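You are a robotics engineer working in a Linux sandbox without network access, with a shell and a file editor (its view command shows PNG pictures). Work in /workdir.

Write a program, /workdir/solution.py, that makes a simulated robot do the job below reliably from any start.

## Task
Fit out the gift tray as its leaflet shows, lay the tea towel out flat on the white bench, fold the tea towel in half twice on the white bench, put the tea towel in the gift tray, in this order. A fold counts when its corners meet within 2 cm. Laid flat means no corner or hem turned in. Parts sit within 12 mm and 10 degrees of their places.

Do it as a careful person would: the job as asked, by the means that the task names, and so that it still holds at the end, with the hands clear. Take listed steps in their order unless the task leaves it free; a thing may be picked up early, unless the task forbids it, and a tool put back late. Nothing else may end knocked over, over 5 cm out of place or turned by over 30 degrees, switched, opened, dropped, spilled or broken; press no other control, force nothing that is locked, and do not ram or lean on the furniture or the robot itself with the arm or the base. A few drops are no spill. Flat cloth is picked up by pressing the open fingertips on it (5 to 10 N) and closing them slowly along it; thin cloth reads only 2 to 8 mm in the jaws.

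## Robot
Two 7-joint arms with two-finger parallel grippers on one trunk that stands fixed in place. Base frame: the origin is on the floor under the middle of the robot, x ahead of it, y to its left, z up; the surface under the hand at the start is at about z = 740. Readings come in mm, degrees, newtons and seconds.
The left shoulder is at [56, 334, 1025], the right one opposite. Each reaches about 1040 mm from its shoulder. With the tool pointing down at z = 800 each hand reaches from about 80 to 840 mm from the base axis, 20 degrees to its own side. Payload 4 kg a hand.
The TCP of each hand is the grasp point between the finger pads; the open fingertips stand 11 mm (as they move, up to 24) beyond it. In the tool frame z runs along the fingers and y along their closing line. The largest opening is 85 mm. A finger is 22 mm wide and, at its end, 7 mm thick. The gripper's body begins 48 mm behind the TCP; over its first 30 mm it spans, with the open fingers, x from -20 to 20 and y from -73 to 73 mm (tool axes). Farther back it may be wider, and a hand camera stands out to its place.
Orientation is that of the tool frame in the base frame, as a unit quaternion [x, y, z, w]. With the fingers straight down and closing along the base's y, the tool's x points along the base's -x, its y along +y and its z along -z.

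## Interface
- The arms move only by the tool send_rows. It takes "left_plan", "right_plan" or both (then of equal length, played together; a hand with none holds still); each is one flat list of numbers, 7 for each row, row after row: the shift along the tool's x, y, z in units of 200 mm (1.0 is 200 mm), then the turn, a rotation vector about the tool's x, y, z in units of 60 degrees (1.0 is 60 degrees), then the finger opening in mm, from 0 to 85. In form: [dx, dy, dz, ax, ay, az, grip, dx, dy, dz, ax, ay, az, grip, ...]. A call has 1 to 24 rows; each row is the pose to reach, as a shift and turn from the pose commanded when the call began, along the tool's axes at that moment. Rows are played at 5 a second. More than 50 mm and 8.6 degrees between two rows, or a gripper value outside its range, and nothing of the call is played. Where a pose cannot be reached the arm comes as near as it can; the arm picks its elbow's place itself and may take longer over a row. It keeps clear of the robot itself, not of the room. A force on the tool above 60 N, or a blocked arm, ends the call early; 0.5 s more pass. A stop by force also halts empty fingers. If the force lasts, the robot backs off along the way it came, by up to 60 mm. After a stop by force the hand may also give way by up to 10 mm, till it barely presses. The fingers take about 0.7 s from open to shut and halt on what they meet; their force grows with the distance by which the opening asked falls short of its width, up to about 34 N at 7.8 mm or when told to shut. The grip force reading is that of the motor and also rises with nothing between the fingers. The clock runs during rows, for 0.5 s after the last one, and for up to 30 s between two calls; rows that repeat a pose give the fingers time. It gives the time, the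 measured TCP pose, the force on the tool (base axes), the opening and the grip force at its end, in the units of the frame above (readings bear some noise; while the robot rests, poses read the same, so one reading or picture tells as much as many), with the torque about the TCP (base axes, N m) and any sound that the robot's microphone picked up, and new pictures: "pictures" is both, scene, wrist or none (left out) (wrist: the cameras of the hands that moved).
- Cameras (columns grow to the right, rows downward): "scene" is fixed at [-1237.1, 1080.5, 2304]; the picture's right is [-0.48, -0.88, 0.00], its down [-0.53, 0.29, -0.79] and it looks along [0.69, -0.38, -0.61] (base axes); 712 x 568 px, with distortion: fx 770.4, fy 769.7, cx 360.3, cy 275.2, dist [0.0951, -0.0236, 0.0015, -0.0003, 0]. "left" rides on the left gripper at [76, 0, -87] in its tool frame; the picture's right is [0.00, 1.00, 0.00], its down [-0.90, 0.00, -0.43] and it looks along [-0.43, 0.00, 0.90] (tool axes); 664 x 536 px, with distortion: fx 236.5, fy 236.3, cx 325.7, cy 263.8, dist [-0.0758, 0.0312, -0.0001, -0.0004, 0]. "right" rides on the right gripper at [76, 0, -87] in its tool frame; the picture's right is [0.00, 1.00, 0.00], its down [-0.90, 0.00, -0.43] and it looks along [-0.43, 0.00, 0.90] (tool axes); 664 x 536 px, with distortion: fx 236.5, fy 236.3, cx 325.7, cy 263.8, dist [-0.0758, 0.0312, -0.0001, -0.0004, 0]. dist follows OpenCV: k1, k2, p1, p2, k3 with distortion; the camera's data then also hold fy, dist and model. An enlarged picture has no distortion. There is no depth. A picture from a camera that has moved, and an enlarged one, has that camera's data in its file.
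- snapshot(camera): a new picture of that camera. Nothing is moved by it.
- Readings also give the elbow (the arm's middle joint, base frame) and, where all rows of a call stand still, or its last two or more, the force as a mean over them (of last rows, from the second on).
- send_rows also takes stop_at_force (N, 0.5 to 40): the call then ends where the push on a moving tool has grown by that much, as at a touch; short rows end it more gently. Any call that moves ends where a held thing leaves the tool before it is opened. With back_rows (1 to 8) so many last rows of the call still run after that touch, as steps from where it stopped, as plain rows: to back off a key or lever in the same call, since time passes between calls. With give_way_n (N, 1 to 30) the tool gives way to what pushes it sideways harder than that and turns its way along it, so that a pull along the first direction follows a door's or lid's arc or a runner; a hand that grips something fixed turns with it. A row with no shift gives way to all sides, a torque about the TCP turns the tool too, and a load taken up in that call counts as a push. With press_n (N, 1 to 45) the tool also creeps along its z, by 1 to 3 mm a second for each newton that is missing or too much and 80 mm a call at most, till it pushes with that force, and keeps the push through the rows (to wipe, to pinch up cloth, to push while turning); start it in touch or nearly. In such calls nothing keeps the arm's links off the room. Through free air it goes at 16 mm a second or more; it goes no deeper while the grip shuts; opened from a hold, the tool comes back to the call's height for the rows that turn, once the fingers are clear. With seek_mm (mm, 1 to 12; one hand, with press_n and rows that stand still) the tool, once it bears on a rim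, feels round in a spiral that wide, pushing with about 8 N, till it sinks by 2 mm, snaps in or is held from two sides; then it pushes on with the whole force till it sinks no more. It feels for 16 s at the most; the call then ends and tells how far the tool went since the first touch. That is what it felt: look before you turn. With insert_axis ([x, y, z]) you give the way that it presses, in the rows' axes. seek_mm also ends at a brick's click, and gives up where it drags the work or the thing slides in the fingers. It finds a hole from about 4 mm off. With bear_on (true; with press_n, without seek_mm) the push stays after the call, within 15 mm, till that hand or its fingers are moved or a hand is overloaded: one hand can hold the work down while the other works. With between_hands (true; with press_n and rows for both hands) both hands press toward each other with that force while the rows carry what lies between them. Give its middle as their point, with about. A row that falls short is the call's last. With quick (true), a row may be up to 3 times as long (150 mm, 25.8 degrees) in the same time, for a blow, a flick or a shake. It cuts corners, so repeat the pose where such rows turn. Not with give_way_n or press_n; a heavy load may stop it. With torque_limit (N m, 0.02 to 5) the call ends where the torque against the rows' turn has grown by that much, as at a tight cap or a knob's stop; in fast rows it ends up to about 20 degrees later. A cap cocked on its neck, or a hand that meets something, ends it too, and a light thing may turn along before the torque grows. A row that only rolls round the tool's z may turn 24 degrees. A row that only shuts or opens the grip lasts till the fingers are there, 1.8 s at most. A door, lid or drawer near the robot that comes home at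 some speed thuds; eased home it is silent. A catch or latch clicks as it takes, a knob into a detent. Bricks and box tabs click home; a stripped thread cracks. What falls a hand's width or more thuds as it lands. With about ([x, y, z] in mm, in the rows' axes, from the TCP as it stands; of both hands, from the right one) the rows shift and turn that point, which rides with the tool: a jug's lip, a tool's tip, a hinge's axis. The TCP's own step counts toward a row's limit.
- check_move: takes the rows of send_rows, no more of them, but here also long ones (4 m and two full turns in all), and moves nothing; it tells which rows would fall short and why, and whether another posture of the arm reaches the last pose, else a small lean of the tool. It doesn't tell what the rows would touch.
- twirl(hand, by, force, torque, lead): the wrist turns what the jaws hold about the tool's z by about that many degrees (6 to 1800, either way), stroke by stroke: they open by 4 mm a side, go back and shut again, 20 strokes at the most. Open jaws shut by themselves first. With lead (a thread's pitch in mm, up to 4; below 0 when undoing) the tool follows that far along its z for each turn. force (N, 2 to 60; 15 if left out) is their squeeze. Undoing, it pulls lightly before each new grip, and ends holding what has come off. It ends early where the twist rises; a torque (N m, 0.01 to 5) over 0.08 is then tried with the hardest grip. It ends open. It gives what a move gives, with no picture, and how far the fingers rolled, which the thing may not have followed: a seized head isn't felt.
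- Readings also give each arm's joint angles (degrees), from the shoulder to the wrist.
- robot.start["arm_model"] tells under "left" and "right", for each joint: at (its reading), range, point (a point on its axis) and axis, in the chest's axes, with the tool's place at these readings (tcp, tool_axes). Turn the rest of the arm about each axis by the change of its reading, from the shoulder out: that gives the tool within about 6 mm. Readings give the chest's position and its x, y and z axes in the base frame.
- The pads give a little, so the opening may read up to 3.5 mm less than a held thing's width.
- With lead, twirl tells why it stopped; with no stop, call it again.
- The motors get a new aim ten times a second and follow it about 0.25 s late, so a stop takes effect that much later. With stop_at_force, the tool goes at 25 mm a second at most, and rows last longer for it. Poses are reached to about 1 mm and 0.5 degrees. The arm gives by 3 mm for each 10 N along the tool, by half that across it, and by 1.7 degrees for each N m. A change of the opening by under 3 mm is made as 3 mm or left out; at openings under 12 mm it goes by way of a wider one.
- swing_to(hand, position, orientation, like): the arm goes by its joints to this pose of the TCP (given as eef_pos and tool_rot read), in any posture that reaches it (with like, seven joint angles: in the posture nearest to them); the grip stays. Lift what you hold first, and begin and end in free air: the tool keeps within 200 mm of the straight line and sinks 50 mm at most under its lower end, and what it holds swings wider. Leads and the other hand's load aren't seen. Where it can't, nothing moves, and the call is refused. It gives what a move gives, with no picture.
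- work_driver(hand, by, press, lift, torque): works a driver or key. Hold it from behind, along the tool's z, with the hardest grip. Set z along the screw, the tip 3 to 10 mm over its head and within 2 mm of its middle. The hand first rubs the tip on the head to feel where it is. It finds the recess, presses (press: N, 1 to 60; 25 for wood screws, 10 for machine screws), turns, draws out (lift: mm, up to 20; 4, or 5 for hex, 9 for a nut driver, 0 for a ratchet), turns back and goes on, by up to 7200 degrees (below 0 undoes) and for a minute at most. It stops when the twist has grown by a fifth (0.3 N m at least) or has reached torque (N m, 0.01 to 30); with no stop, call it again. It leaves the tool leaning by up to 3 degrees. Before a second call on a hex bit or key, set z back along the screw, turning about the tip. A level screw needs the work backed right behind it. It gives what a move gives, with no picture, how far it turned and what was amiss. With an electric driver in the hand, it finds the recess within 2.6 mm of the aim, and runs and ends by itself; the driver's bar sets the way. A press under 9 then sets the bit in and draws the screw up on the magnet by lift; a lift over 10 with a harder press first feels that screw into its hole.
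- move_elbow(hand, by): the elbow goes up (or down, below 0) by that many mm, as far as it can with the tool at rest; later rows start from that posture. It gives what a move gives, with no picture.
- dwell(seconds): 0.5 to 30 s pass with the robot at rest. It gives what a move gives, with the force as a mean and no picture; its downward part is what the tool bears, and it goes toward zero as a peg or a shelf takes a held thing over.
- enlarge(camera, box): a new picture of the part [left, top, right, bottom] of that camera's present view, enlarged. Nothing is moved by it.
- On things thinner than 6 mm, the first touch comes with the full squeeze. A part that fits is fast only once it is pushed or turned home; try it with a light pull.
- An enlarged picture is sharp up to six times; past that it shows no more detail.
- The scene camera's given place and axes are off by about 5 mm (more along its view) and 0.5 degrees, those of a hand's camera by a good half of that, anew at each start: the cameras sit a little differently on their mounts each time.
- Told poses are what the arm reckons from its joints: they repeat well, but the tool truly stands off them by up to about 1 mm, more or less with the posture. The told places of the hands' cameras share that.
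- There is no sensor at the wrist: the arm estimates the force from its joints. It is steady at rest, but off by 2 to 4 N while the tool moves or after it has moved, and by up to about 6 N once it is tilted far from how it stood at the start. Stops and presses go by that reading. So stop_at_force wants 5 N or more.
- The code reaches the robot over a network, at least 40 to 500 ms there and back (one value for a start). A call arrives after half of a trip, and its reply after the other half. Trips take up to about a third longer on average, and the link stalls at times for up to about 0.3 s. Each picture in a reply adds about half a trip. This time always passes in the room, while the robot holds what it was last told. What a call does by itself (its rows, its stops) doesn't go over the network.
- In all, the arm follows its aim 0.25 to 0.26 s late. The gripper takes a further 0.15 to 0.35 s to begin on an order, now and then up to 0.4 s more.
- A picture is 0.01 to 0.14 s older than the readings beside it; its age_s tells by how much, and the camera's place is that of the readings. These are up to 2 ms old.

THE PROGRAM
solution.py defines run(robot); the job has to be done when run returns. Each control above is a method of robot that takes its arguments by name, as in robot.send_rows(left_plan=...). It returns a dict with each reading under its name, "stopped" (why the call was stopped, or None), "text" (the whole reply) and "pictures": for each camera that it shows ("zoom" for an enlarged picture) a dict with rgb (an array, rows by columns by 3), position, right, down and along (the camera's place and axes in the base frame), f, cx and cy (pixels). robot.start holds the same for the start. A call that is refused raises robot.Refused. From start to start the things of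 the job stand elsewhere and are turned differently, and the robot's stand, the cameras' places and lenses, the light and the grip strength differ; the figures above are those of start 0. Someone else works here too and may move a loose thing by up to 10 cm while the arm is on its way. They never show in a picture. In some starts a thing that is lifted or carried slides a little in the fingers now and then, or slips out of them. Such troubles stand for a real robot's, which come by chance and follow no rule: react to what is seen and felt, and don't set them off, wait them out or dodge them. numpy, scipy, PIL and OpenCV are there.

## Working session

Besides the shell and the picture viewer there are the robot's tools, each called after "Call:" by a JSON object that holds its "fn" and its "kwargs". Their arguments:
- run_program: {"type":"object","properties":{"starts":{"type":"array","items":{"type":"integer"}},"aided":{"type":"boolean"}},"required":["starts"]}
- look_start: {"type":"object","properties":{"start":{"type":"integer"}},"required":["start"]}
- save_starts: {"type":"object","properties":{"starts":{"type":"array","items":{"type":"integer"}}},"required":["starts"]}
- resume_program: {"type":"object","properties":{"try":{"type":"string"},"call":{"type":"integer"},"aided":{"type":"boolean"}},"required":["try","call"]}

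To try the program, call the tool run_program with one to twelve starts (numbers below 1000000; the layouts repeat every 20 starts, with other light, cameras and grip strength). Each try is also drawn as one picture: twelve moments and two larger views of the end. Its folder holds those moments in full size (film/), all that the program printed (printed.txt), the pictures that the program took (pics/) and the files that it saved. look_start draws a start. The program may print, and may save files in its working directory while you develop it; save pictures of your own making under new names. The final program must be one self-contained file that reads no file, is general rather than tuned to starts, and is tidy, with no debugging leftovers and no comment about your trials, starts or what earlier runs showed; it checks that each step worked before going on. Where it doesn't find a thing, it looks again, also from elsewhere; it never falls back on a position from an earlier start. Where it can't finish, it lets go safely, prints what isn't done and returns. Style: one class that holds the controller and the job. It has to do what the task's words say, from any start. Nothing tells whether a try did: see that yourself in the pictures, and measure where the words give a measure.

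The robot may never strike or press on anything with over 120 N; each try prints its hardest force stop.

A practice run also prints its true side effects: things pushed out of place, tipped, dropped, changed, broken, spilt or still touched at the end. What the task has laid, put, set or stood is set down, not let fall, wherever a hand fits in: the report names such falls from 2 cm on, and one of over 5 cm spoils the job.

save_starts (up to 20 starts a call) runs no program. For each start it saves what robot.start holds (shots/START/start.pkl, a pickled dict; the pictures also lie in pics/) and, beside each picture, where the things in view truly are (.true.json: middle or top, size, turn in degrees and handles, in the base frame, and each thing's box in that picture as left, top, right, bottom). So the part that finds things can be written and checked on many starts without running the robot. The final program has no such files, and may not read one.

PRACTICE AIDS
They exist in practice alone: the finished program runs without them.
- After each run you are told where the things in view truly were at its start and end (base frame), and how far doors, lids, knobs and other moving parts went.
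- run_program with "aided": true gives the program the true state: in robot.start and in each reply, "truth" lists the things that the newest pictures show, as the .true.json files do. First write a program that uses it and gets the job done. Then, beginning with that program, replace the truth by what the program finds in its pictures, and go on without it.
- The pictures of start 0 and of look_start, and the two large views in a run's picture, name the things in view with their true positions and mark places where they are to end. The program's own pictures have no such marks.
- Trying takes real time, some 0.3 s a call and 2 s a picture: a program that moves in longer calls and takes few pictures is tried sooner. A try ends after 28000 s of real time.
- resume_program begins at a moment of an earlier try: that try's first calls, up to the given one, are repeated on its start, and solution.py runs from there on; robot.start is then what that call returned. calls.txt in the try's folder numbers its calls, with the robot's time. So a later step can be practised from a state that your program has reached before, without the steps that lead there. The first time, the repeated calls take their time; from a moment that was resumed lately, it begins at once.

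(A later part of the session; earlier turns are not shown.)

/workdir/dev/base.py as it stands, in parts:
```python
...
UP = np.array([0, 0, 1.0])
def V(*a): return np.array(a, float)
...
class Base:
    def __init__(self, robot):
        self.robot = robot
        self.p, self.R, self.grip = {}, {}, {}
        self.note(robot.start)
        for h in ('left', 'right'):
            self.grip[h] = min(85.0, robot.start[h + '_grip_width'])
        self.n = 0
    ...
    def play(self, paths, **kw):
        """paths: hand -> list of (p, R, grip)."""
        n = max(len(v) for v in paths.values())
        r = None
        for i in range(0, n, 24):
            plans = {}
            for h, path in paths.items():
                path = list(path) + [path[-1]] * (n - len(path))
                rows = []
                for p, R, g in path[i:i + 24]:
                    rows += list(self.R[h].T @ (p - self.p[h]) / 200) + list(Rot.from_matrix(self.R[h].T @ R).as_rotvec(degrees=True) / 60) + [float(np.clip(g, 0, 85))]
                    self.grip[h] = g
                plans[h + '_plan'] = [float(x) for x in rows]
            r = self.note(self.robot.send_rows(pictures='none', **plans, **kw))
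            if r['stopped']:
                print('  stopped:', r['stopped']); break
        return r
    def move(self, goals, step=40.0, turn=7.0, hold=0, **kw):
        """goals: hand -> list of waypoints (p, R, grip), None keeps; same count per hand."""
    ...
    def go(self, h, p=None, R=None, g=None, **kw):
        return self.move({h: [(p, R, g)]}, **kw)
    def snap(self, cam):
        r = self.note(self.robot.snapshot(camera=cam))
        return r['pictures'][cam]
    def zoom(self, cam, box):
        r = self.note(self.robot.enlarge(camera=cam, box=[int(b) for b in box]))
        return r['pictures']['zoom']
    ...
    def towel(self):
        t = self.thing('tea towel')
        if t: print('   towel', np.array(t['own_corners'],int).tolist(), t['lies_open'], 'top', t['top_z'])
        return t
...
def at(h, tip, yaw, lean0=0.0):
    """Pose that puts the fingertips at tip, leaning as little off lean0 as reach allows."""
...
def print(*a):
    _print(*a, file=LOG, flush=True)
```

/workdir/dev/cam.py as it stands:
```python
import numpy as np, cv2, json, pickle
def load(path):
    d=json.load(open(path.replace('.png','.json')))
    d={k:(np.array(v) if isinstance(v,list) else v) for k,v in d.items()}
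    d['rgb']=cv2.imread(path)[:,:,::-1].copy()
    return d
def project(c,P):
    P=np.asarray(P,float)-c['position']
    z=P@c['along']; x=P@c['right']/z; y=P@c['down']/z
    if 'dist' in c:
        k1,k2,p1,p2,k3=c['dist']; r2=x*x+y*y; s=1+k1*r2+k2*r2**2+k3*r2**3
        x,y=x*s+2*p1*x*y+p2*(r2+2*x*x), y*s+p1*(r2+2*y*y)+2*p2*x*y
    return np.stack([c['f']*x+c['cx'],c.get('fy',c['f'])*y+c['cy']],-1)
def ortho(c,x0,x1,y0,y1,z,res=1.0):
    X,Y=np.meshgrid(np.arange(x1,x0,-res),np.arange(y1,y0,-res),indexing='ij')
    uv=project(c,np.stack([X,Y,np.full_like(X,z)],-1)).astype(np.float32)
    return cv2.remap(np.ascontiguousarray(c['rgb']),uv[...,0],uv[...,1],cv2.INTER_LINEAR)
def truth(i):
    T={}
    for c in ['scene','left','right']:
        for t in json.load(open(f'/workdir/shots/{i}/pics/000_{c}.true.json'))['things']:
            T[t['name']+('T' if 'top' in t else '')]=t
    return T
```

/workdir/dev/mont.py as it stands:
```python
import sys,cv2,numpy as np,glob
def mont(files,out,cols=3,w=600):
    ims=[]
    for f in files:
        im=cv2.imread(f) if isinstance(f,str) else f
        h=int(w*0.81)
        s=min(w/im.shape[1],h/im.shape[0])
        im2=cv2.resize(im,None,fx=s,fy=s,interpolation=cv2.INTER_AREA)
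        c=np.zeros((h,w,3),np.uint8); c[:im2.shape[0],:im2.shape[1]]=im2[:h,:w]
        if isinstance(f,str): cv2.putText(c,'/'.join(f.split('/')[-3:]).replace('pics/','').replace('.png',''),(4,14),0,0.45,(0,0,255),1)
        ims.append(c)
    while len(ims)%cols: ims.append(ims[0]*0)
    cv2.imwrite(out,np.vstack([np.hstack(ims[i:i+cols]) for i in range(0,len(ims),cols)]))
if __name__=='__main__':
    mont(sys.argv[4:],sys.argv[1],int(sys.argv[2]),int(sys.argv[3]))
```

View /workdir/v/m.png

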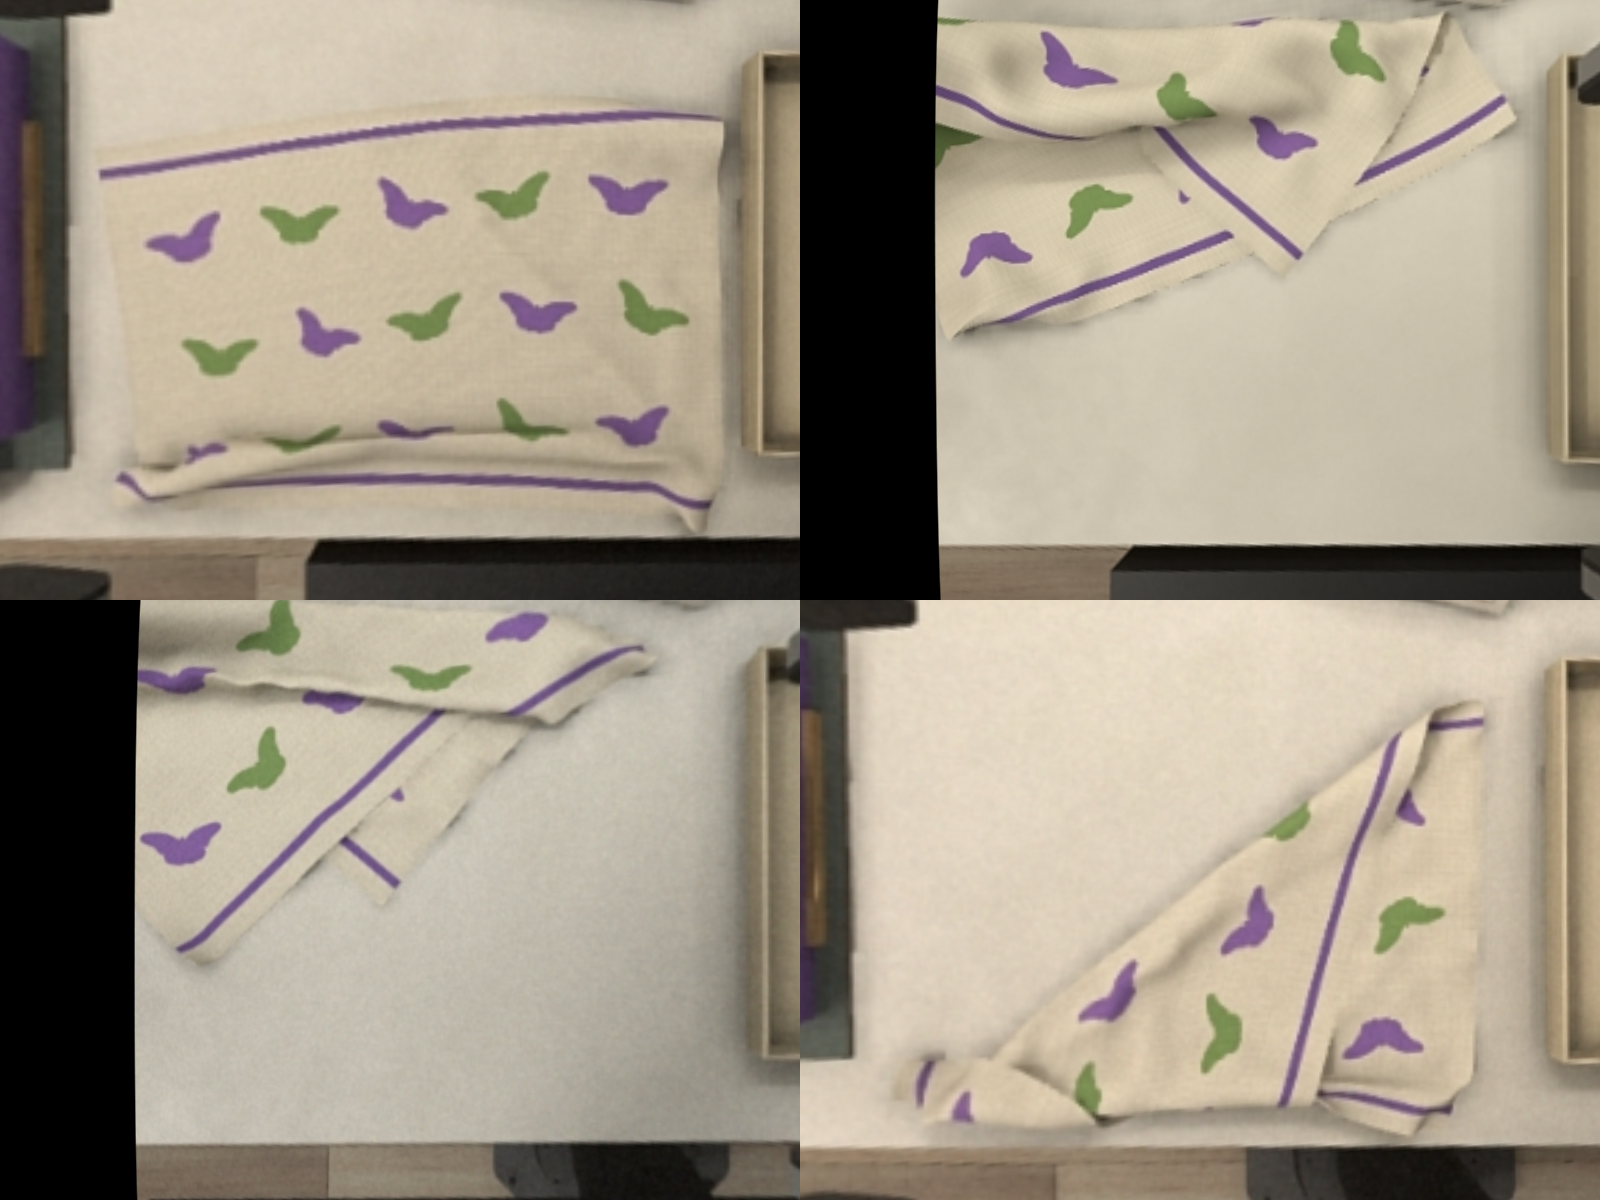

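```bash
cd /workdir/dev; sed -n 24,30p ../runs/005_start3/calls.txt
sed -i "s/self.grip\[h\] = min(85.0, robot.start\[h + '_grip_width'\])/self.grip[h] = min(85.0, robot.start[h + '_grip_width']) * (robot.start[h + '_grip_width'] > 12)/" base.py
cat >> base.py <<'EOF'
YAW = {'left': 90, 'right': -90}
class Exp(Base):
    def tip(self, h): return self.p[h] + 23.5 * self.R[h][:, 2]
    def show(self, tag, h):
        s = self.state
        print(tag, 't', s['t'], h[0], self.tip(h).round(), 'F', s[h + '_wrist_force'], 'w', s[h + '_grip_width'], 'gf', s[h + '_grasp_force'])
    def pinch(self, spots, opening=30, steps=3, press=7, z=740):
        up = {}
        for h, (xy, yaw) in spots.items():
            p, R = at(h, V(xy[0], xy[1], z + 8), yaw)
            p = p + UP * 11 * abs(R[2, 0])
            up[h] = [(p + UP * 90, R, opening), (p, R, opening)]
        self.move(up)
        r = self.play({h: [(self.p[h], self.R[h], opening)] * 4 + [(self.p[h], self.R[h], g) for g in np.linspace(opening, 0, steps + 1)[1:]] + [(self.p[h], self.R[h], 0)] for h in spots}, press_n=press)
        for h in spots: self.show('pinched', h)
    def top(self, x, y, z=1130, h='left', box=None):
        self.go(h, *at(h, V(x, y, z - 24), 0, 0), 85)
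        return self.zoom(h, box or [140, 20, 520, 310])
    def carry(self, ways, yaw=None, **kw):
        yaw = yaw or YAW
        return self.move({h: [at(h, V(*w), yaw[h]) for w in ws] for h, ws in ways.items()}, **kw)
    def corners(self):
        c = np.array(self.towel()['own_corners'])
        print('     d01 d12 d23 d30 d02 d13', [int(np.linalg.norm(c[i] - c[j])) for i, j in ((0, 1), (1, 2), (2, 3), (3, 0), (0, 2), (1, 3))])
        return c
    def release(self, hands, g=30):
        self.move({h: [(None, None, g), (self.p[h] + UP * 15,), (self.p[h] + UP * 110,)] for h in hands})
EOF
cat > e4.py <<'EOF'
class Job(Exp):
    def run(self):
        X, Y = 185, 155
        self.snap('scene')
        self.carry({'right': [(X + 150, Y + 50, 1080)], 'left': [(X + 150, Y + 425, 1080)]})
        r = self.carry({'right': [(X + 150, Y + 10, 1080)], 'left': [(X + 150, Y + 465, 1080)]}, step=5, stop_at_force=5)
        self.show('taut', 'left'); self.show('taut', 'right'); self.corners()
        d = (self.tip('left')[1] - self.tip('right')[1]) / 2 - 4
        yl, yr = Y + 235 + d, Y + 235 - d
        way = [(X - 20, 1080), (X - 20, 990), (X + 30, 950), (X + 200, 800), (X + 300, 760), (X + 305, 745)]
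        self.carry({'right': [(x, yr, z) for x, z in way[:2]], 'left': [(x, yl, z) for x, z in way[:2]]}, step=30)
        self.show('edge', 'left'); self.snap('scene'); self.corners()
        self.carry({'right': [(x, yr, z) for x, z in way[2:]], 'left': [(x, yl, z) for x, z in way[2:]]}, step=25)
        self.show('laid', 'left'); self.snap('scene'); self.corners()
        self.release(self.p)
        self.carry({'right': [(400, -100, 1050)], 'left': [(X + 170, Y + 300, 1000)]})
        self.top(X + 200, Y + 235)
        c = self.corners()
def run(robot):
    Job(robot).run()
EOF
cat base.py e4.py > ../solution.py
```

```text
24 83.2 s send_rows
25 83.4 s snapshot
```

```bash
cd /workdir/dev; sed -n 17,22p ../runs/005_start3/calls.txt | tr '\n' ';'
```

```text
17 55.7 s send_rows;18 68.2 s send_rows;19 71.6 s send_rows;20 71.7 s snapshot;21 76.2 s send_rows;22 78.4 s send_rows;
```

Call:
{"fn": "resume_program", "kwargs": {"try": "005_start3", "call": 19, "aided": true}}

```text
start 3: the program ran to its end; ended at 97 s after 11 calls; force stops 0; side effects: none; picture: runs/006_start3/film.png
truly, at the start (base frame, mm): purple card divider middle [390.0, 653.0, 767.0], turned -90.0 degrees; pink notelet box middle [252.0, 717.0, 767.0], turned -72.0 degrees; blue seal box middle [549.0, 777.0, 766.0], turned 9.0 degrees; yellow peg box middle [455.0, 711.0, 767.0], turned -50.0 degrees; tea towel middle [476.0, 426.0, 760.0], its own corners [[461.0, 511.0, 741.0], [356.0, 417.0, 741.0], [591.0, 390.0, 754.0], [513.0, 546.0, 756.0]], 27% lying open; white bench top [580.0, 330.0, 740.0], turned -90.0 degrees; gift tray top [380.0, -12.0, 744.0], turned -90.0 degrees; gift tray middle [380.0, 20.0, 755.0], turned -90.0 degrees; gift set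 leaflet middle [683.0, 383.0, 873.0], turned -98.0 degrees; gift parts board middle [390.0, 698.0, 748.0], turned -90.0 degrees
truly, at the end (base frame, mm): purple card divider middle [390.0, 653.0, 767.0], turned -90.0 degrees; pink notelet box middle [252.0, 717.0, 767.0], turned -72.0 degrees; blue seal box middle [549.0, 777.0, 766.0], turned 9.0 degrees; yellow peg box middle [455.0, 711.0, 767.0], turned -50.0 degrees; tea towel middle [373.0, 383.0, 741.0], its own corners [[228.0, 603.0, 741.0], [218.0, 167.0, 747.0], [471.0, 171.0, 743.0], [479.0, 592.0, 757.0]], 89% lying open; white bench top [580.0, 330.0, 740.0], turned -90.0 degrees; gift tray top [380.0, -12.0, 744.0], turned -90.0 degrees; gift tray middle [380.0, 20.0, 755.0], turned -90.0 degrees; gift set leaflet middle [683.0, 383.0, 873.0], turned -98.0 degrees
```

```bash
cd /workdir; cat > dev/last.sh <<'EOF'
#!/bin/bash
# usage: last.sh cols width
cd /workdir; d=$(ls -d runs/* | tail -1); echo $d; cut -c1-140 $d/log.txt; python3 dev/mont.py v/m.png ${1:-3} ${2:-480} $(ls $d/pics/*.png | grep -v /000_)
EOF
chmod +x dev/last.sh; dev/last.sh 4 480
```

```text
runs/006_start3
  stopped: stopped in row 6 (left hand): the force on the tool changed by as much as was asked; the commanded pose now lies on the row's lin
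taut t 75.2 l [ 336.  597. 1079.] F [-0.4, -0.2, -2.8] w 2.0 gf 37.5
taut t 75.2 r [ 335.  188. 1080.] F [0.4, 0.9, -0.1] w 2.4 gf 6.8
   towel [[356, 595, 839], [283, 181, 810], [334, 180, 1065], [336, 599, 1106]] 0.14 top 1114.0
     d01 d12 d23 d30 d02 d13 [421, 260, 421, 267, 473, 514]
edge t 78.4 l [165. 591. 990.] F [-0.3, 1.5, -1.0] w 2.0 gf 37.5
   towel [[174, 600, 749], [123, 174, 741], [165, 180, 977], [165, 593, 1017]] 0.17 top 1022.0
     d01 d12 d23 d30 d02 d13 [429, 239, 414, 268, 477, 503]
laid t 83.1 l [491. 592. 745.] F [0.7, 0.2, -0.8] w 2.0 gf 38.3
   towel [[228, 604, 741], [218, 167, 747], [480, 176, 742], [490, 593, 771]] 0.87 top 778.0
     d01 d12 d23 d30 d02 d13 [437, 262, 418, 263, 496, 506]
  short right 5.3 [489.8 187.7 878. ] [491.8 188.8 882.8] 
   towel [[228, 603, 741], [218, 167, 747], [471, 171, 743], [479, 592, 757]] 0.89 top 757.0
     d01 d12 d23 d30 d02 d13 [436, 253, 421, 251, 495, 498]
```

View /workdir/v/m.png

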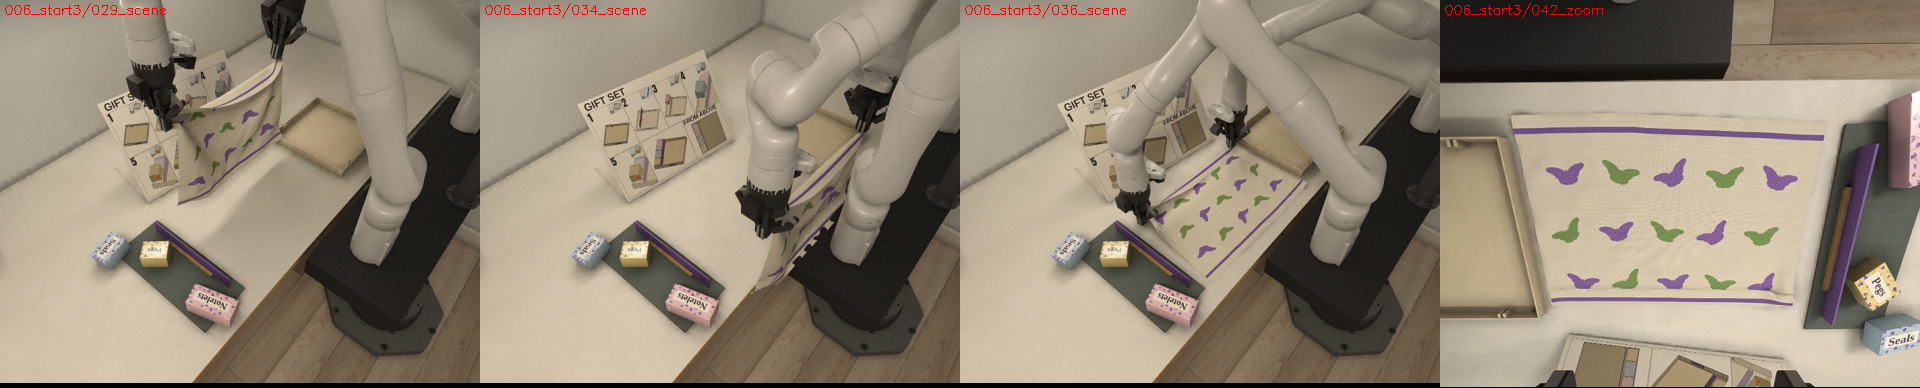

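```bash
cd /workdir/dev; python3 -c "
from cam import *
a=ortho(load('../runs/006_start3/pics/042_zoom.png'),180,530,140,640,741,0.5)
b=cv2.imread('../runs/006_start3/pics/036_scene.png')[270:470,230:530,::-1]
b=cv2.resize(b,None,fx=3.5,fy=3.5,interpolation=cv2.INTER_CUBIC)
cv2.imwrite('../v/m.png',np.hstack([a,b[:,:900]])[...,::-1])
"
```

```text
(no output)
```

View /workdir/v/m.png

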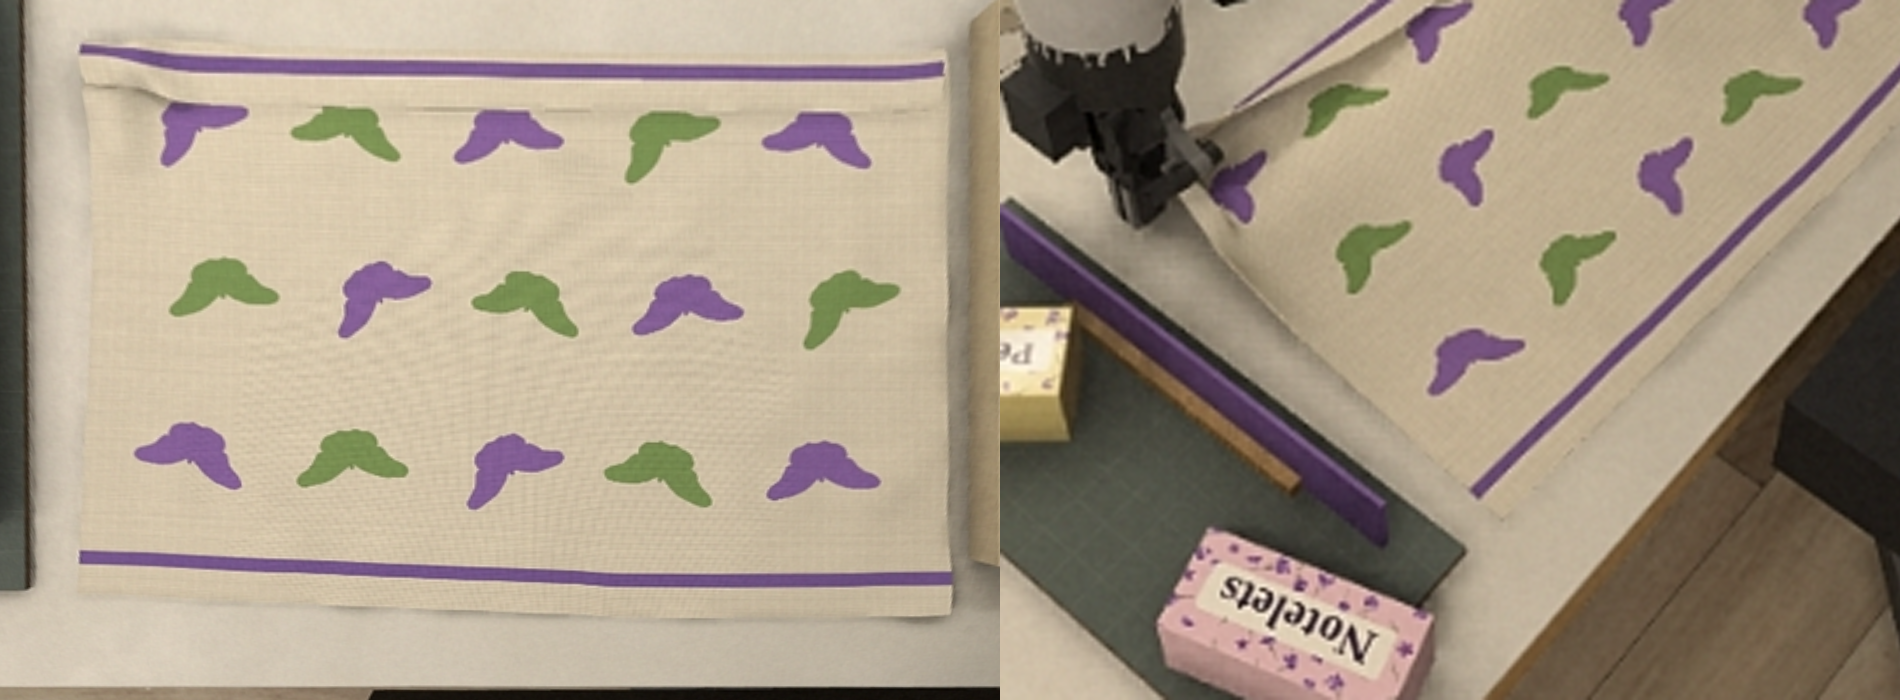

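```bash
cd /workdir/dev; cat ../runs/006_start3/calls.txt | tail -3; cat > e5.py <<'EOF'
class Job(Exp):
    def lay(self, opening, centre, mode, steps):
        X, Y = 185, 155
        c = self.corners(); near = c[np.argsort(c[:, 0])[:2]]; near = near[np.argsort(near[:, 1])]
        self.pinch({'right': (near[0, :2] + V(centre, 17), -90), 'left': (near[1, :2] + V(centre, -17), 90)}, opening, steps)
        d = (self.tip('left')[1] - self.tip('right')[1]) / 2 + 1
        d = 204
        yl, yr = Y + 238 + d, Y + 238 - d
        def both(way, **k): return self.carry({'right': [(x, yr, z) for x, z in way], 'left': [(x, yl, z) for x, z in way]}, **k)
        both([(X + 60, 800), (X + 150, 1070), (X - 20, 1070), (X - 20, 1010)], step=35)
        self.show('edge', 'left'); self.show('edge', 'right'); c = self.corners()
        end = X + 300 - (20 if mode == 3 else 0)
        both([(X + 30, 970), (X + 200, 810), (end - 5, 765), (end, 758 if mode == 2 else 744)], step=25)
        self.show('laid', 'left'); self.corners()
        hands = list(self.p)
        if mode == 2:
            self.move({h: [(self.p[h] + V(10, 0, 0), None, 24), (self.p[h] + V(15, 0, 5),), (self.p[h] + V(15, 0, 110),)] for h in hands})
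        else:
            rows = {h: [(self.p[h], self.R[h], 0)] * 3 + [(self.p[h] + V(g / 2, 0, 0), self.R[h], g) for g in (opening / 2, opening)] for h in hands}
            if mode == 3:
                for h in hands: rows[h] += [(self.p[h] + V(opening / 2 + s, 0, 0), self.R[h], opening) for s in (5, 10, 15, 20)]
            self.play(rows, press_n=4)
            self.move({h: [(self.p[h] + V(0, 0, 15),), (self.p[h] + V(0, 0, 110),)] for h in hands})
        self.carry({'right': [(400, -20, 1000)], 'left': [(X + 220, Y + 260, 1080)]})
        self.zoom('left', [170, 0, 490, 290])
        print('variant', opening, centre, mode)
    def run(self):
        self.carry({'left': [(405, 415, 1080)]})
        for v in [(30, 3, 2, 1), (30, 3, 1, 2), (20, 17, 3, 2), (24, 0, 2, 1), (24, 12, 3, 1)]:
            self.lay(*v)
        self.corners()
def run(robot):
    Job(robot).run()
EOF
cat base.py e5.py > ../solution.py; cat > orth.py <<'EOF'
import sys,glob
from cam import *
d=sorted(glob.glob('/workdir/runs/*'))[-1]
x0,x1,y0,y1,res,cols=[float(a) for a in sys.argv[1:7]]; cols=int(cols)
ims=[ortho(load(f),x0,x1,y0,y1,741,res)[...,::-1] for f in sorted(glob.glob(d+'/pics/*zoom.png'))]
while len(ims)%cols: ims.append(ims[0]*0)
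cv2.imwrite('/workdir/v/m.png',np.vstack([np.hstack(ims[i:i+cols]) for i in range(0,len(ims),cols)]))
EOF
```

```text
28 89.8 s send_rows
29 96.8 s send_rows
30 97.0 s enlarge
```

Call:
{"fn": "resume_program", "kwargs": {"try": "006_start3", "call": 28, "aided": true}}

```text
start 3: the program crashed; ended at 123 s after 12 calls; force stops 0; side effects: gt towel is still touched; picture: runs/007_start3/film.png
truly, at the start (base frame, mm): purple card divider middle [390.0, 653.0, 767.0], turned -90.0 degrees; pink notelet box middle [252.0, 717.0, 767.0], turned -72.0 degrees; blue seal box middle [549.0, 777.0, 766.0], turned 9.0 degrees; yellow peg box middle [455.0, 711.0, 767.0], turned -50.0 degrees; tea towel middle [476.0, 426.0, 760.0], its own corners [[461.0, 511.0, 741.0], [356.0, 417.0, 741.0], [591.0, 390.0, 754.0], [513.0, 546.0, 756.0]], 27% lying open; white bench top [580.0, 330.0, 740.0], turned -90.0 degrees; gift tray top [380.0, -12.0, 744.0], turned -90.0 degrees; gift tray middle [380.0, 20.0, 755.0], turned -90.0 degrees; gift set leaflet middle [683.0, 383.0, 873.0], turned -98.0 degrees; gift parts board middle [390.0, 698.0, 748.0], turned -90.0 degrees
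truly, at the end (base frame, mm): purple card divider middle [390.0, 653.0, 767.0], turned -90.0 degrees; pink notelet box middle [252.0, 717.0, 767.0], turned -72.0 degrees; blue seal box middle [549.0, 777.0, 766.0], turned 9.0 degrees; yellow peg box middle [455.0, 711.0, 767.0], turned -50.0 degrees; tea towel middle [324.0, 231.0, 752.0], its own corners [[161.0, 297.0, 716.0], [497.0, 175.0, 759.0], [249.0, 65.0, 772.0], [381.0, 384.0, 752.0]], 45% lying open; white bench top [580.0, 330.0, 740.0], turned -90.0 degrees; gift tray top [380.0, -12.0, 744.0], turned -90.0 degrees; gift tray middle [380.0, 20.0, 755.0], turned -90.0 degrees; gift parts board middle [390.0, 698.0, 748.0], turned -90.0 degrees
Traceback (most recent call last):
  File "solution.py", line 174, in run
    Job(robot).run()
    ~~~~~~~~~~~~~~^^
  File "solution.py", line 171, in run
    self.lay(*v)
    ~~~~~~~~^^^^
  File "solution.py", line 151, in lay
    both([(X + 60, 800), (X + 150, 1070), (X - 20, 1070), (X - 20, 1010)], step=35)
    ~~~~^^^^^^^^^^^^^^^^^^^^^^^^^^^^^^^^^^^^^^^^^^^^^^^^^^^^^^^^^^^^^^^^^^^^^^^^^^^
  File "solution.py", line 150, in both
    def both(way, **k): return self.carry({'right': [(x, yr, z) for x, z in way], 'left': [(x, yl, z) for x, z in way]}, **k)
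                               ~~~~~~~~~~^^^^^^^^^^^^^^^^^^^^^^^^^^^^^^^^^^^^^^^^^^^^^^^^^^^^^^^^^^^^^^^^^^^^^^^^^^^^^^^^^^^^
  File "solution.py", line 135, in carry
    return self.move({h: [at(h, V(*w), yaw[h]) for w in ws] for h, ws in ways.items()}, **kw)
           ~~~~~~~~~^^^^^^^^^^^^^^^^^^^^^^^^^^^^^^^^^^^^^^^^^^^^^^^^^^^^^^^^^^^^^^^^^^^^^^^^^
  File "solution.py", line 72, in move
    r = self.play(paths, **kw)
  File "solution.py", line 47, in play
    r = self.note(self.robot.send_rows(pictures='none', **plans, **kw))
                  ~~~~~~~~~~~~~~~~~~~~^^^^^^^^^^^^^^^^^^^^^^^^^^^^^^^^
Refused: row 1 steps farther than a row can; nothing moved
```

```bash
cd /workdir; dev/last.sh | grep -v "^   towel"; cd dev; python3 orth.py 170 540 140 650 0.8 3
```

```text
runs/007_start3
     d01 d12 d23 d30 d02 d13 [436, 253, 421, 251, 495, 498]
pinched t 97.2 r [221. 187. 745.] F [1.5, 1.1, 6.3] w 2.0 gf 38.0
pinched t 97.2 l [232. 588. 742.] F [0.5, 0.3, 7.6] w 0.0 gf 30.6
edge t 101.5 l [ 165.  597. 1007.] F [-0.8, 0.0, -1.2] w 0.0 gf 30.4
edge t 101.5 r [ 166.  189. 1006.] F [0.4, 0.2, 0.3] w 1.5 gf 37.5
     d01 d12 d23 d30 d02 d13 [342, 276, 379, 230, 234, 381]
laid t 106.8 l [485. 597. 758.] F [0.0, 0.1, -0.9] w 0.0 gf 30.5
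     d01 d12 d23 d30 d02 d13 [346, 268, 346, 237, 252, 227]
variant 30 3 2
     d01 d12 d23 d30 d02 d13 [360, 271, 345, 239, 254, 239]
  short right 117.7 [273.6  65.9 886.1] [252.   82.  771.5] 
  short left 117.6 [187.8 281.2 887.7] [164.  266.2 773.5] 
pinched t 117.7 r [274.  66. 846.] F [0.6, -0.5, 0.7] w 0.0 gf 30.0
pinched t 117.7 l [188. 302. 854.] F [-2.1, -0.2, -1.1] w 0.0 gf 30.4
```

View /workdir/v/m.png

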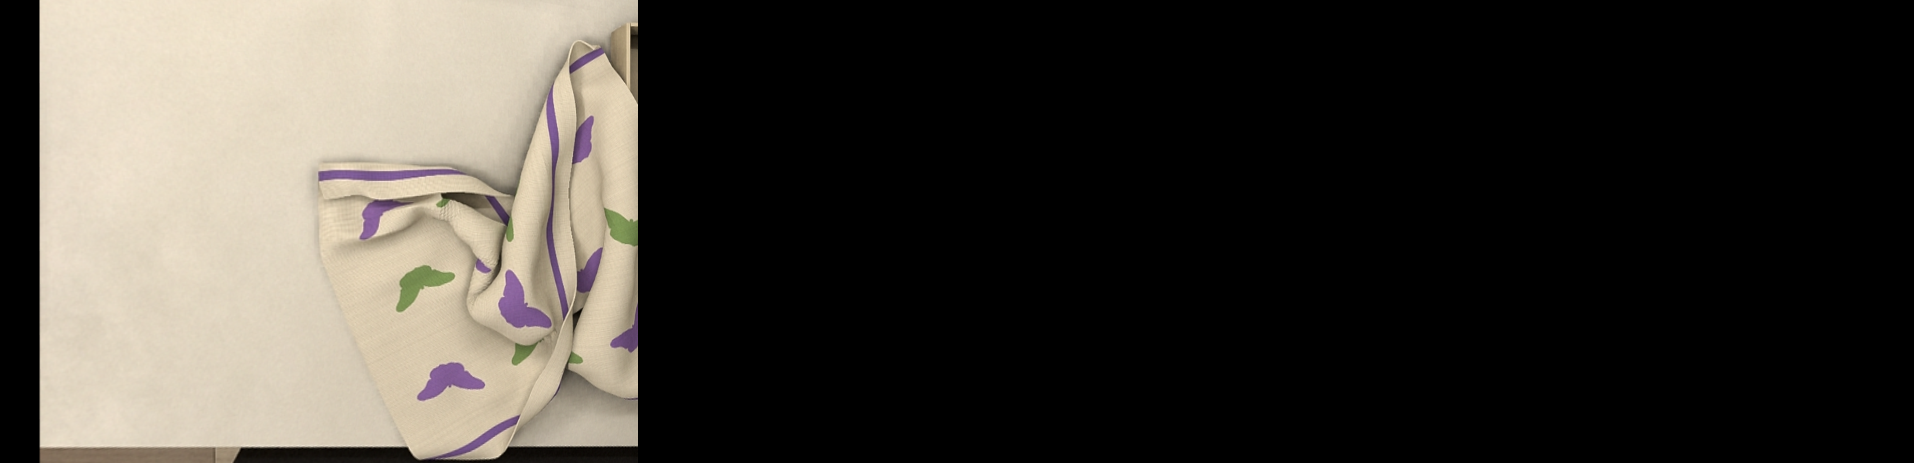

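```bash
cd /workdir/dev; python3 - <<'EOF'
s=open('base.py').read()
s=s.replace("""                print('  stopped:', r['stopped']); break
""","""                print('  stopped:', r['stopped'][:80]); break
            if i + 24 < n and any(np.linalg.norm(self.p[h] - path[min(i + 23, len(path) - 1)][0]) > 9 for h, path in paths.items()):
                print('  fell short'); break
""")
open('base.py','w').write(s)
EOF
cat > e6.py <<'EOF'
class Job(Exp):
    def test(self, x, y, opening, steps, press=7):
        h = 'left'
        print('variant', x, y, opening, steps, press)
        self.pinch({h: (V(x, y), 90)}, opening, steps, press)
        p = self.p[h]
        self.go(h, p + UP * 20); self.show('lifted', h)
        self.zoom(h, [266, 240, 386, 340])
        self.go(h, p + UP * 2)
        self.play({h: [(self.p[h], self.R[h], 0)] * 2 + [(self.p[h], self.R[h], opening)]}, press_n=5)
        self.move({h: [(self.p[h] + V(0, 0, 25),)]})
        self.zoom(h, [246, 180, 406, 313])
    def run(self):
        def hem(y): return 218 + (y - 167) / 43.6
        self.go('left', *at('left', V(260, 500, 850), 90))
        for y, c, o, s, f in [(585, 3, 30, 3, 7), (500, 10, 30, 3, 7), (420, 19, 24, 1, 7), (340, 19, 24, 3, 7), (260, 14, 16, 2, 7), (190, 15, 30, 1, 7), (230, 150, 20, 2, 7), (380, 150, 30, 1, 7), (530, 150, 24, 2, 10)]:
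            self.test(hem(y) + c, y, o, s, f)
        self.top(185 + 200, 155 + 235)
def run(robot):
    Job(robot).run()
EOF
cat base.py e6.py > ../solution.py
```

```text
(no output)
```

Call:
{"fn": "resume_program", "kwargs": {"try": "006_start3", "call": 28, "aided": true}}

```text
start 3: the program ran to its end; ended at 195 s after 75 calls; force stops 0; side effects: none; picture: runs/008_start3/film.png
truly, at the start (base frame, mm): purple card divider middle [390.0, 653.0, 767.0], turned -90.0 degrees; pink notelet box middle [252.0, 717.0, 767.0], turned -72.0 degrees; blue seal box middle [549.0, 777.0, 766.0], turned 9.0 degrees; yellow peg box middle [455.0, 711.0, 767.0], turned -50.0 degrees; tea towel middle [476.0, 426.0, 760.0], its own corners [[461.0, 511.0, 741.0], [356.0, 417.0, 741.0], [591.0, 390.0, 754.0], [513.0, 546.0, 756.0]], 27% lying open; white bench top [580.0, 330.0, 740.0], turned -90.0 degrees; gift tray top [380.0, -12.0, 744.0], turned -90.0 degrees; gift tray middle [380.0, 20.0, 755.0], turned -90.0 degrees; gift set leaflet middle [683.0, 383.0, 873.0], turned -98.0 degrees; gift parts board middle [390.0, 698.0, 748.0], turned -90.0 degrees
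truly, at the end (base frame, mm): purple card divider middle [390.0, 653.0, 767.0], turned -90.0 degrees; pink notelet box middle [252.0, 717.0, 767.0], turned -72.0 degrees; blue seal box middle [549.0, 777.0, 766.0], turned 9.0 degrees; yellow peg box middle [455.0, 711.0, 767.0], turned -50.0 degrees; tea towel middle [347.0, 386.0, 742.0], its own corners [[192.0, 591.0, 741.0], [199.0, 186.0, 748.0], [450.0, 178.0, 743.0], [445.0, 594.0, 756.0]], 84% lying open; white bench top [580.0, 330.0, 740.0], turned -90.0 degrees; gift tray top [380.0, -12.0, 744.0], turned -90.0 degrees; gift tray middle [380.0, 20.0, 755.0], turned -90.0 degrees; gift set leaflet middle [683.0, 383.0, 873.0], turned -98.0 degrees
```

```bash
cd /workdir; dev/last.sh 6 320| grep -v "^   towel"
```

```text
runs/008_start3
variant 230.58715596330276 585 30 3 7
pinched t 100.7 l [232. 586. 742.] F [-0.1, 0.1, 6.9] w 1.5 gf 1.3
  stopped: stopped in row 1 (left hand): the held thing left the tool; the commanded pose i
lifted t 101.6 l [231. 585. 759.] F [-0.7, -0.3, -2.0] w 0.0 gf 8.2
variant 235.63761467889907 500 30 3 7
pinched t 110.6 l [237. 500. 742.] F [0.6, 1.3, 7.2] w 2.4 gf 37.7
lifted t 111.5 l [235. 499. 759.] F [-0.1, 1.4, -2.4] w 2.0 gf 38.2
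variant 242.80275229357798 420 24 1 7
pinched t 120.3 l [242. 417. 745.] F [-1.9, 2.5, 7.9] w 2.0 gf 34.8
lifted t 121.3 l [242. 417. 763.] F [0.6, 0.6, -1.1] w 2.0 gf 34.9
variant 240.9678899082569 340 24 3 7
pinched t 130.3 l [240. 334. 748.] F [-1.0, 2.9, 6.9] w 2.0 gf 26.8
lifted t 131.2 l [241. 334. 765.] F [-0.2, 2.3, -2.3] w 2.0 gf 26.0
variant 234.13302752293578 260 16 2 7
  short left 88.6 [239.6 334.8 802.7] [234.1 251.2 773.9] 
pinched t 140.0 l [241. 320. 771.] F [-1.1, 1.1, -2.4] w 0.0 gf 30.6
lifted t 140.8 l [240. 319. 791.] F [0.1, 1.4, -2.7] w 0.0 gf 30.4
variant 233.5275229357798 190 30 1 7
  short left 145.4 [241.9 324.4 816.6] [233.5 185.9 773.1] 
pinched t 146.9 l [243. 312. 790.] F [-0.7, 1.5, -1.5] w 30.0 gf 0.0
lifted t 148.3 l [241. 312. 810.] F [0.4, -1.0, -1.3] w 0.0 gf 29.8
variant 369.4449541284404 230 20 2 7
pinched t 157.5 l [370. 229. 742.] F [-1.8, 1.0, 6.5] w 0.0 gf 31.2
  stopped: stopped in row 1 (left hand): the held thing left the tool; the commanded pose i
lifted t 158.4 l [369. 229. 760.] F [-0.2, 1.5, -2.3] w 0.0 gf 30.5
variant 372.8853211009174 380 30 1 7
pinched t 171.2 l [373. 380. 742.] F [-0.9, 1.5, 7.4] w 0.0 gf 0.9
  stopped: stopped in row 1 (left hand): the held thing left the tool; the commanded pose i
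lifted t 172.0 l [373. 380. 760.] F [-0.7, 0.5, -2.2] w 0.0 gf 0.0
variant 376.32568807339453 530 24 2 10
pinched t 186.2 l [377. 530. 742.] F [0.0, 0.7, 9.9] w 0.8 gf 2.5
  stopped: stopped in row 1 (left hand): the held thing left the tool; the commanded pose i
lifted t 187.2 l [375. 530. 758.] F [-0.5, 1.7, -1.4] w 0.0 gf 0.1
```

View /workdir/v/m.png

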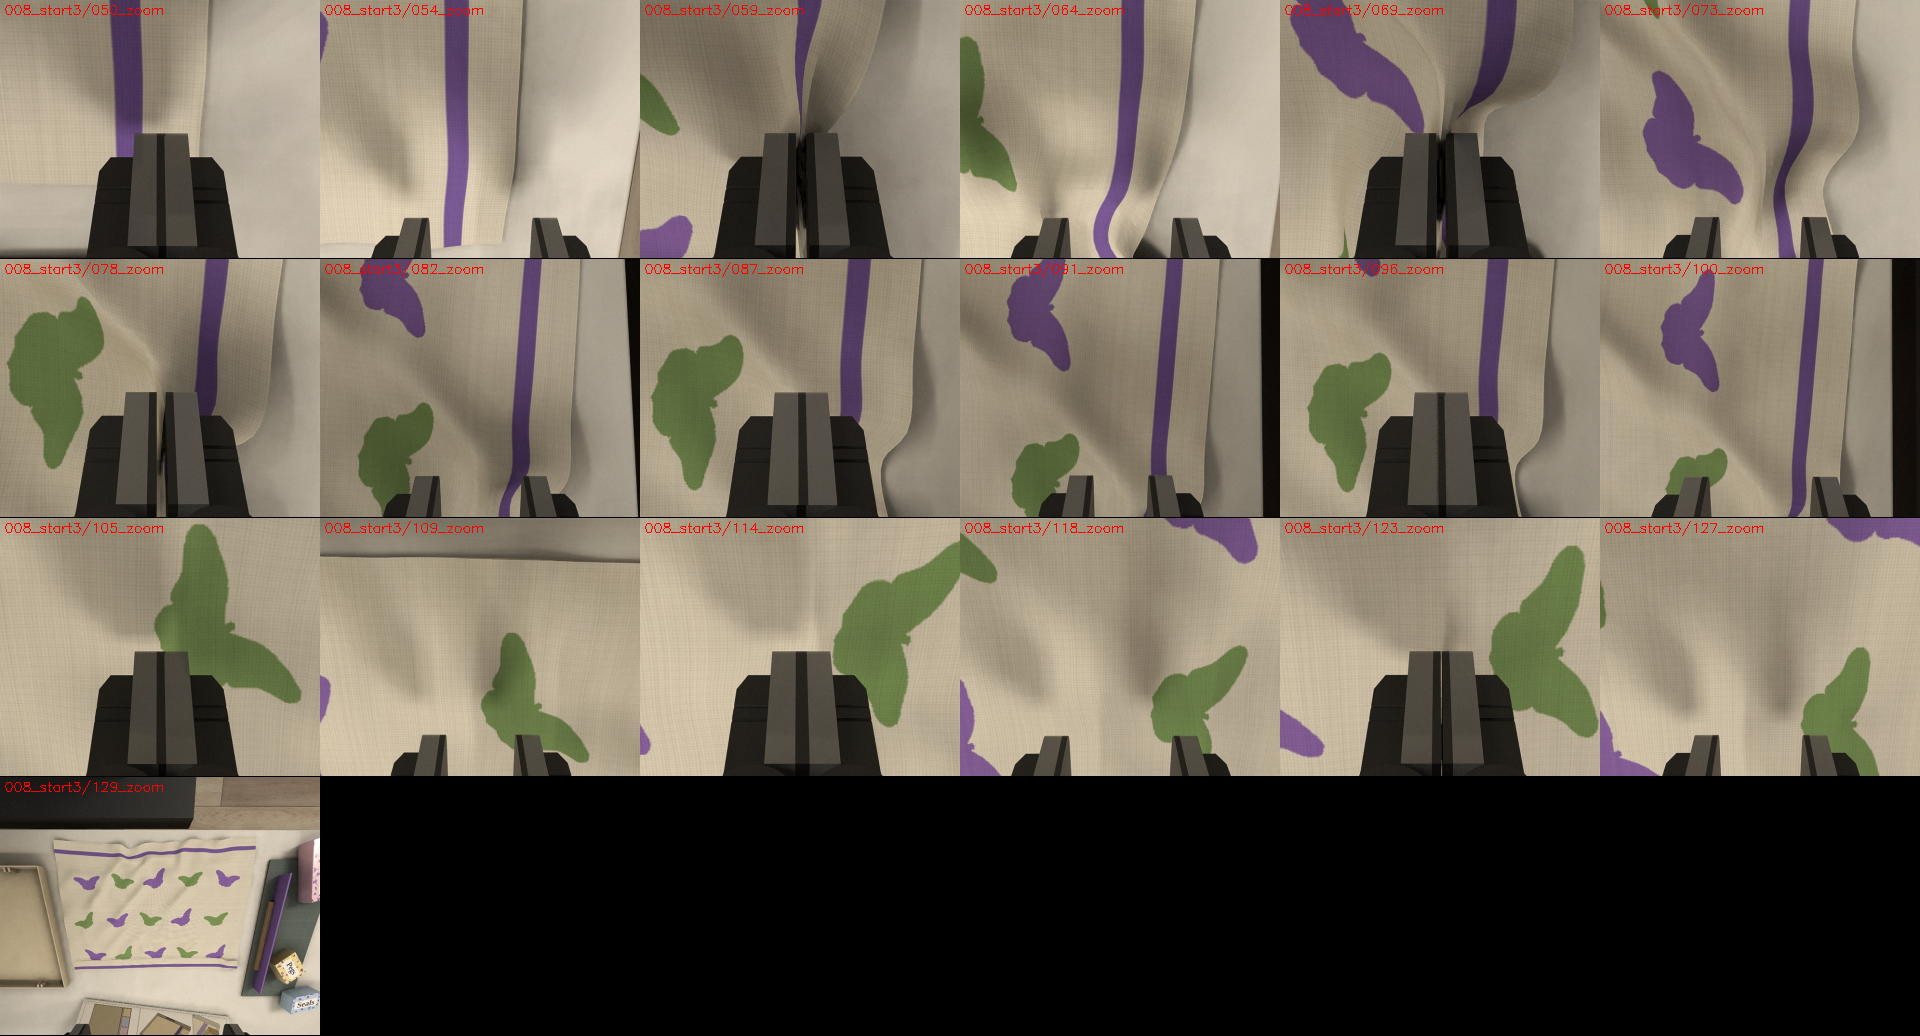

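```bash
cd /workdir/dev; cat > e7.py <<'EOF'
class Job(Exp):
    def both(self, way, yl, yr, **k): return self.carry({'right': [(x, yr, z) for x, z in way], 'left': [(x, yl, z) for x, z in way]}, **k)
    def view(self):
        self.carry({'right': [(400, 0, 950)], 'left': [(400, 420, 1080)]})
        self.zoom('left', [170, 0, 490, 290]); return self.corners()
    def run(self):
        X, Y = 185, 155
        yl, yr = 583, 188
        self.pinch({'right': (V(430, yr), -90), 'left': (V(430, yl), 90)}, 46, 3)
        self.both([(400, 790), (385, 840)], yl + 3, yr - 2, step=20, hold=2)
        self.snap('scene'); self.corners()
        self.both([(385, 820), (345, 775), (315, 746)], yl + 3, yr - 2, step=15)
        self.snap('scene'); self.corners()
        self.release(self.p, 30)
        c = self.view()
        far = c[np.argsort(c[:, 0])[2:]]; far = far[np.argsort(far[:, 1])]
        spots = {'right': far[0, :2] + V(-11, 16), 'left': far[1, :2] + V(-11, -16)}
        self.move({h: [at(h, V(*s, 830), YAW[h]) + (0,), at(h, V(*s, 748), YAW[h])] for h, s in spots.items()})
        ends = {'right': V(515, 168 + 14), 'left': V(515, 608 - 14)}
        rows = {h: [(self.p[h], self.R[h], 0)] * 4 + [(self.p[h] + V(*(ends[h] - spots[h]) * s, 0), self.R[h], 0) for s in np.linspace(0, 1, 11)[1:]] for h in spots}
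        self.play(rows, press_n=6)
        self.show('wiped', 'left'); self.show('wiped', 'right')
        self.move({h: [(self.p[h] + UP * 110,)] for h in self.p})
        self.view()
def run(robot):
    Job(robot).run()
EOF
cat base.py e7.py > ../solution.py
```

```text
(no output)
```

Call:
{"fn": "resume_program", "kwargs": {"try": "006_start3", "call": 28, "aided": true}}

```text
start 3: the program ran to its end; ended at 121 s after 14 calls; force stops 0; side effects: none; picture: runs/009_start3/film.png
truly, at the start (base frame, mm): purple card divider middle [390.0, 653.0, 767.0], turned -90.0 degrees; pink notelet box middle [252.0, 717.0, 767.0], turned -72.0 degrees; blue seal box middle [549.0, 777.0, 766.0], turned 9.0 degrees; yellow peg box middle [455.0, 711.0, 767.0], turned -50.0 degrees; tea towel middle [476.0, 426.0, 760.0], its own corners [[461.0, 511.0, 741.0], [356.0, 417.0, 741.0], [591.0, 390.0, 754.0], [513.0, 546.0, 756.0]], 27% lying open; white bench top [580.0, 330.0, 740.0], turned -90.0 degrees; gift tray top [380.0, -12.0, 744.0], turned -90.0 degrees; gift tray middle [380.0, 20.0, 755.0], turned -90.0 degrees; gift set leaflet middle [683.0, 383.0, 873.0], turned -98.0 degrees; gift parts board middle [390.0, 698.0, 748.0], turned -90.0 degrees
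truly, at the end (base frame, mm): purple card divider middle [390.0, 653.0, 767.0], turned -90.0 degrees; pink notelet box middle [252.0, 717.0, 767.0], turned -72.0 degrees; blue seal box middle [549.0, 777.0, 766.0], turned 9.0 degrees; yellow peg box middle [455.0, 711.0, 767.0], turned -50.0 degrees; tea towel middle [388.0, 388.0, 742.0], its own corners [[257.0, 607.0, 741.0], [245.0, 175.0, 747.0], [526.0, 170.0, 741.0], [526.0, 604.0, 741.0]], 87% lying open; white bench top [580.0, 330.0, 740.0], turned -90.0 degrees; gift tray top [380.0, -12.0, 744.0], turned -90.0 degrees; gift tray middle [380.0, 20.0, 755.0], turned -90.0 degrees; gift set leaflet middle [683.0, 383.0, 873.0], turned -98.0 degrees
```

```bash
cd /workdir; dev/last.sh 4 480; cp v/m.png v/m2.png; cd dev;  python3 orth.py 170 560 140 650 0.6 2; python3 -c "
import cv2,numpy as np
a=cv2.imread('../v/m.png');b=cv2.imread('../v/m2.png')[:,:960];cv2.imwrite('../v/m.png',np.vstack([a,np.pad(b,((0,0),(0,a.shape[1]-960),(0,0)))]))"
```

```text
runs/009_start3
pinched t 98.2 r [429. 191. 742.] F [-0.3, 0.2, 6.1] w 2.4 gf 36.6
pinched t 98.2 l [433. 584. 742.] F [1.3, 1.1, 6.6] w 2.4 gf 37.5
   towel [[243, 598, 741], [240, 165, 747], [394, 166, 745], [395, 592, 743]] 0.51 top 849.0
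     d01 d12 d23 d30 d02 d13 [433, 154, 426, 152, 457, 454]
   towel [[241, 597, 741], [240, 165, 747], [396, 168, 741], [403, 591, 741]] 0.51 top 760.0
     d01 d12 d23 d30 d02 d13 [432, 156, 423, 162, 456, 456]
   towel [[253, 601, 741], [240, 165, 747], [396, 170, 741], [413, 585, 741]] 0.51 top 757.0
     d01 d12 d23 d30 d02 d13 [436, 156, 415, 160, 454, 454]
wiped t 115.5 l [514. 592. 742.] F [-2.6, -3.3, 6.9] w 0.0 gf 27.3
wiped t 115.5 r [514. 185. 742.] F [-1.3, 3.3, 7.1] w 0.0 gf 27.5
  short left 5.3 [513.9 594.4 871.1] [514.2 592.  875.8] 
   towel [[257, 607, 741], [245, 175, 747], [526, 170, 741], [526, 604, 741]] 0.87 top 754.0
     d01 d12 d23 d30 d02 d13 [432, 281, 434, 269, 513, 512]
```

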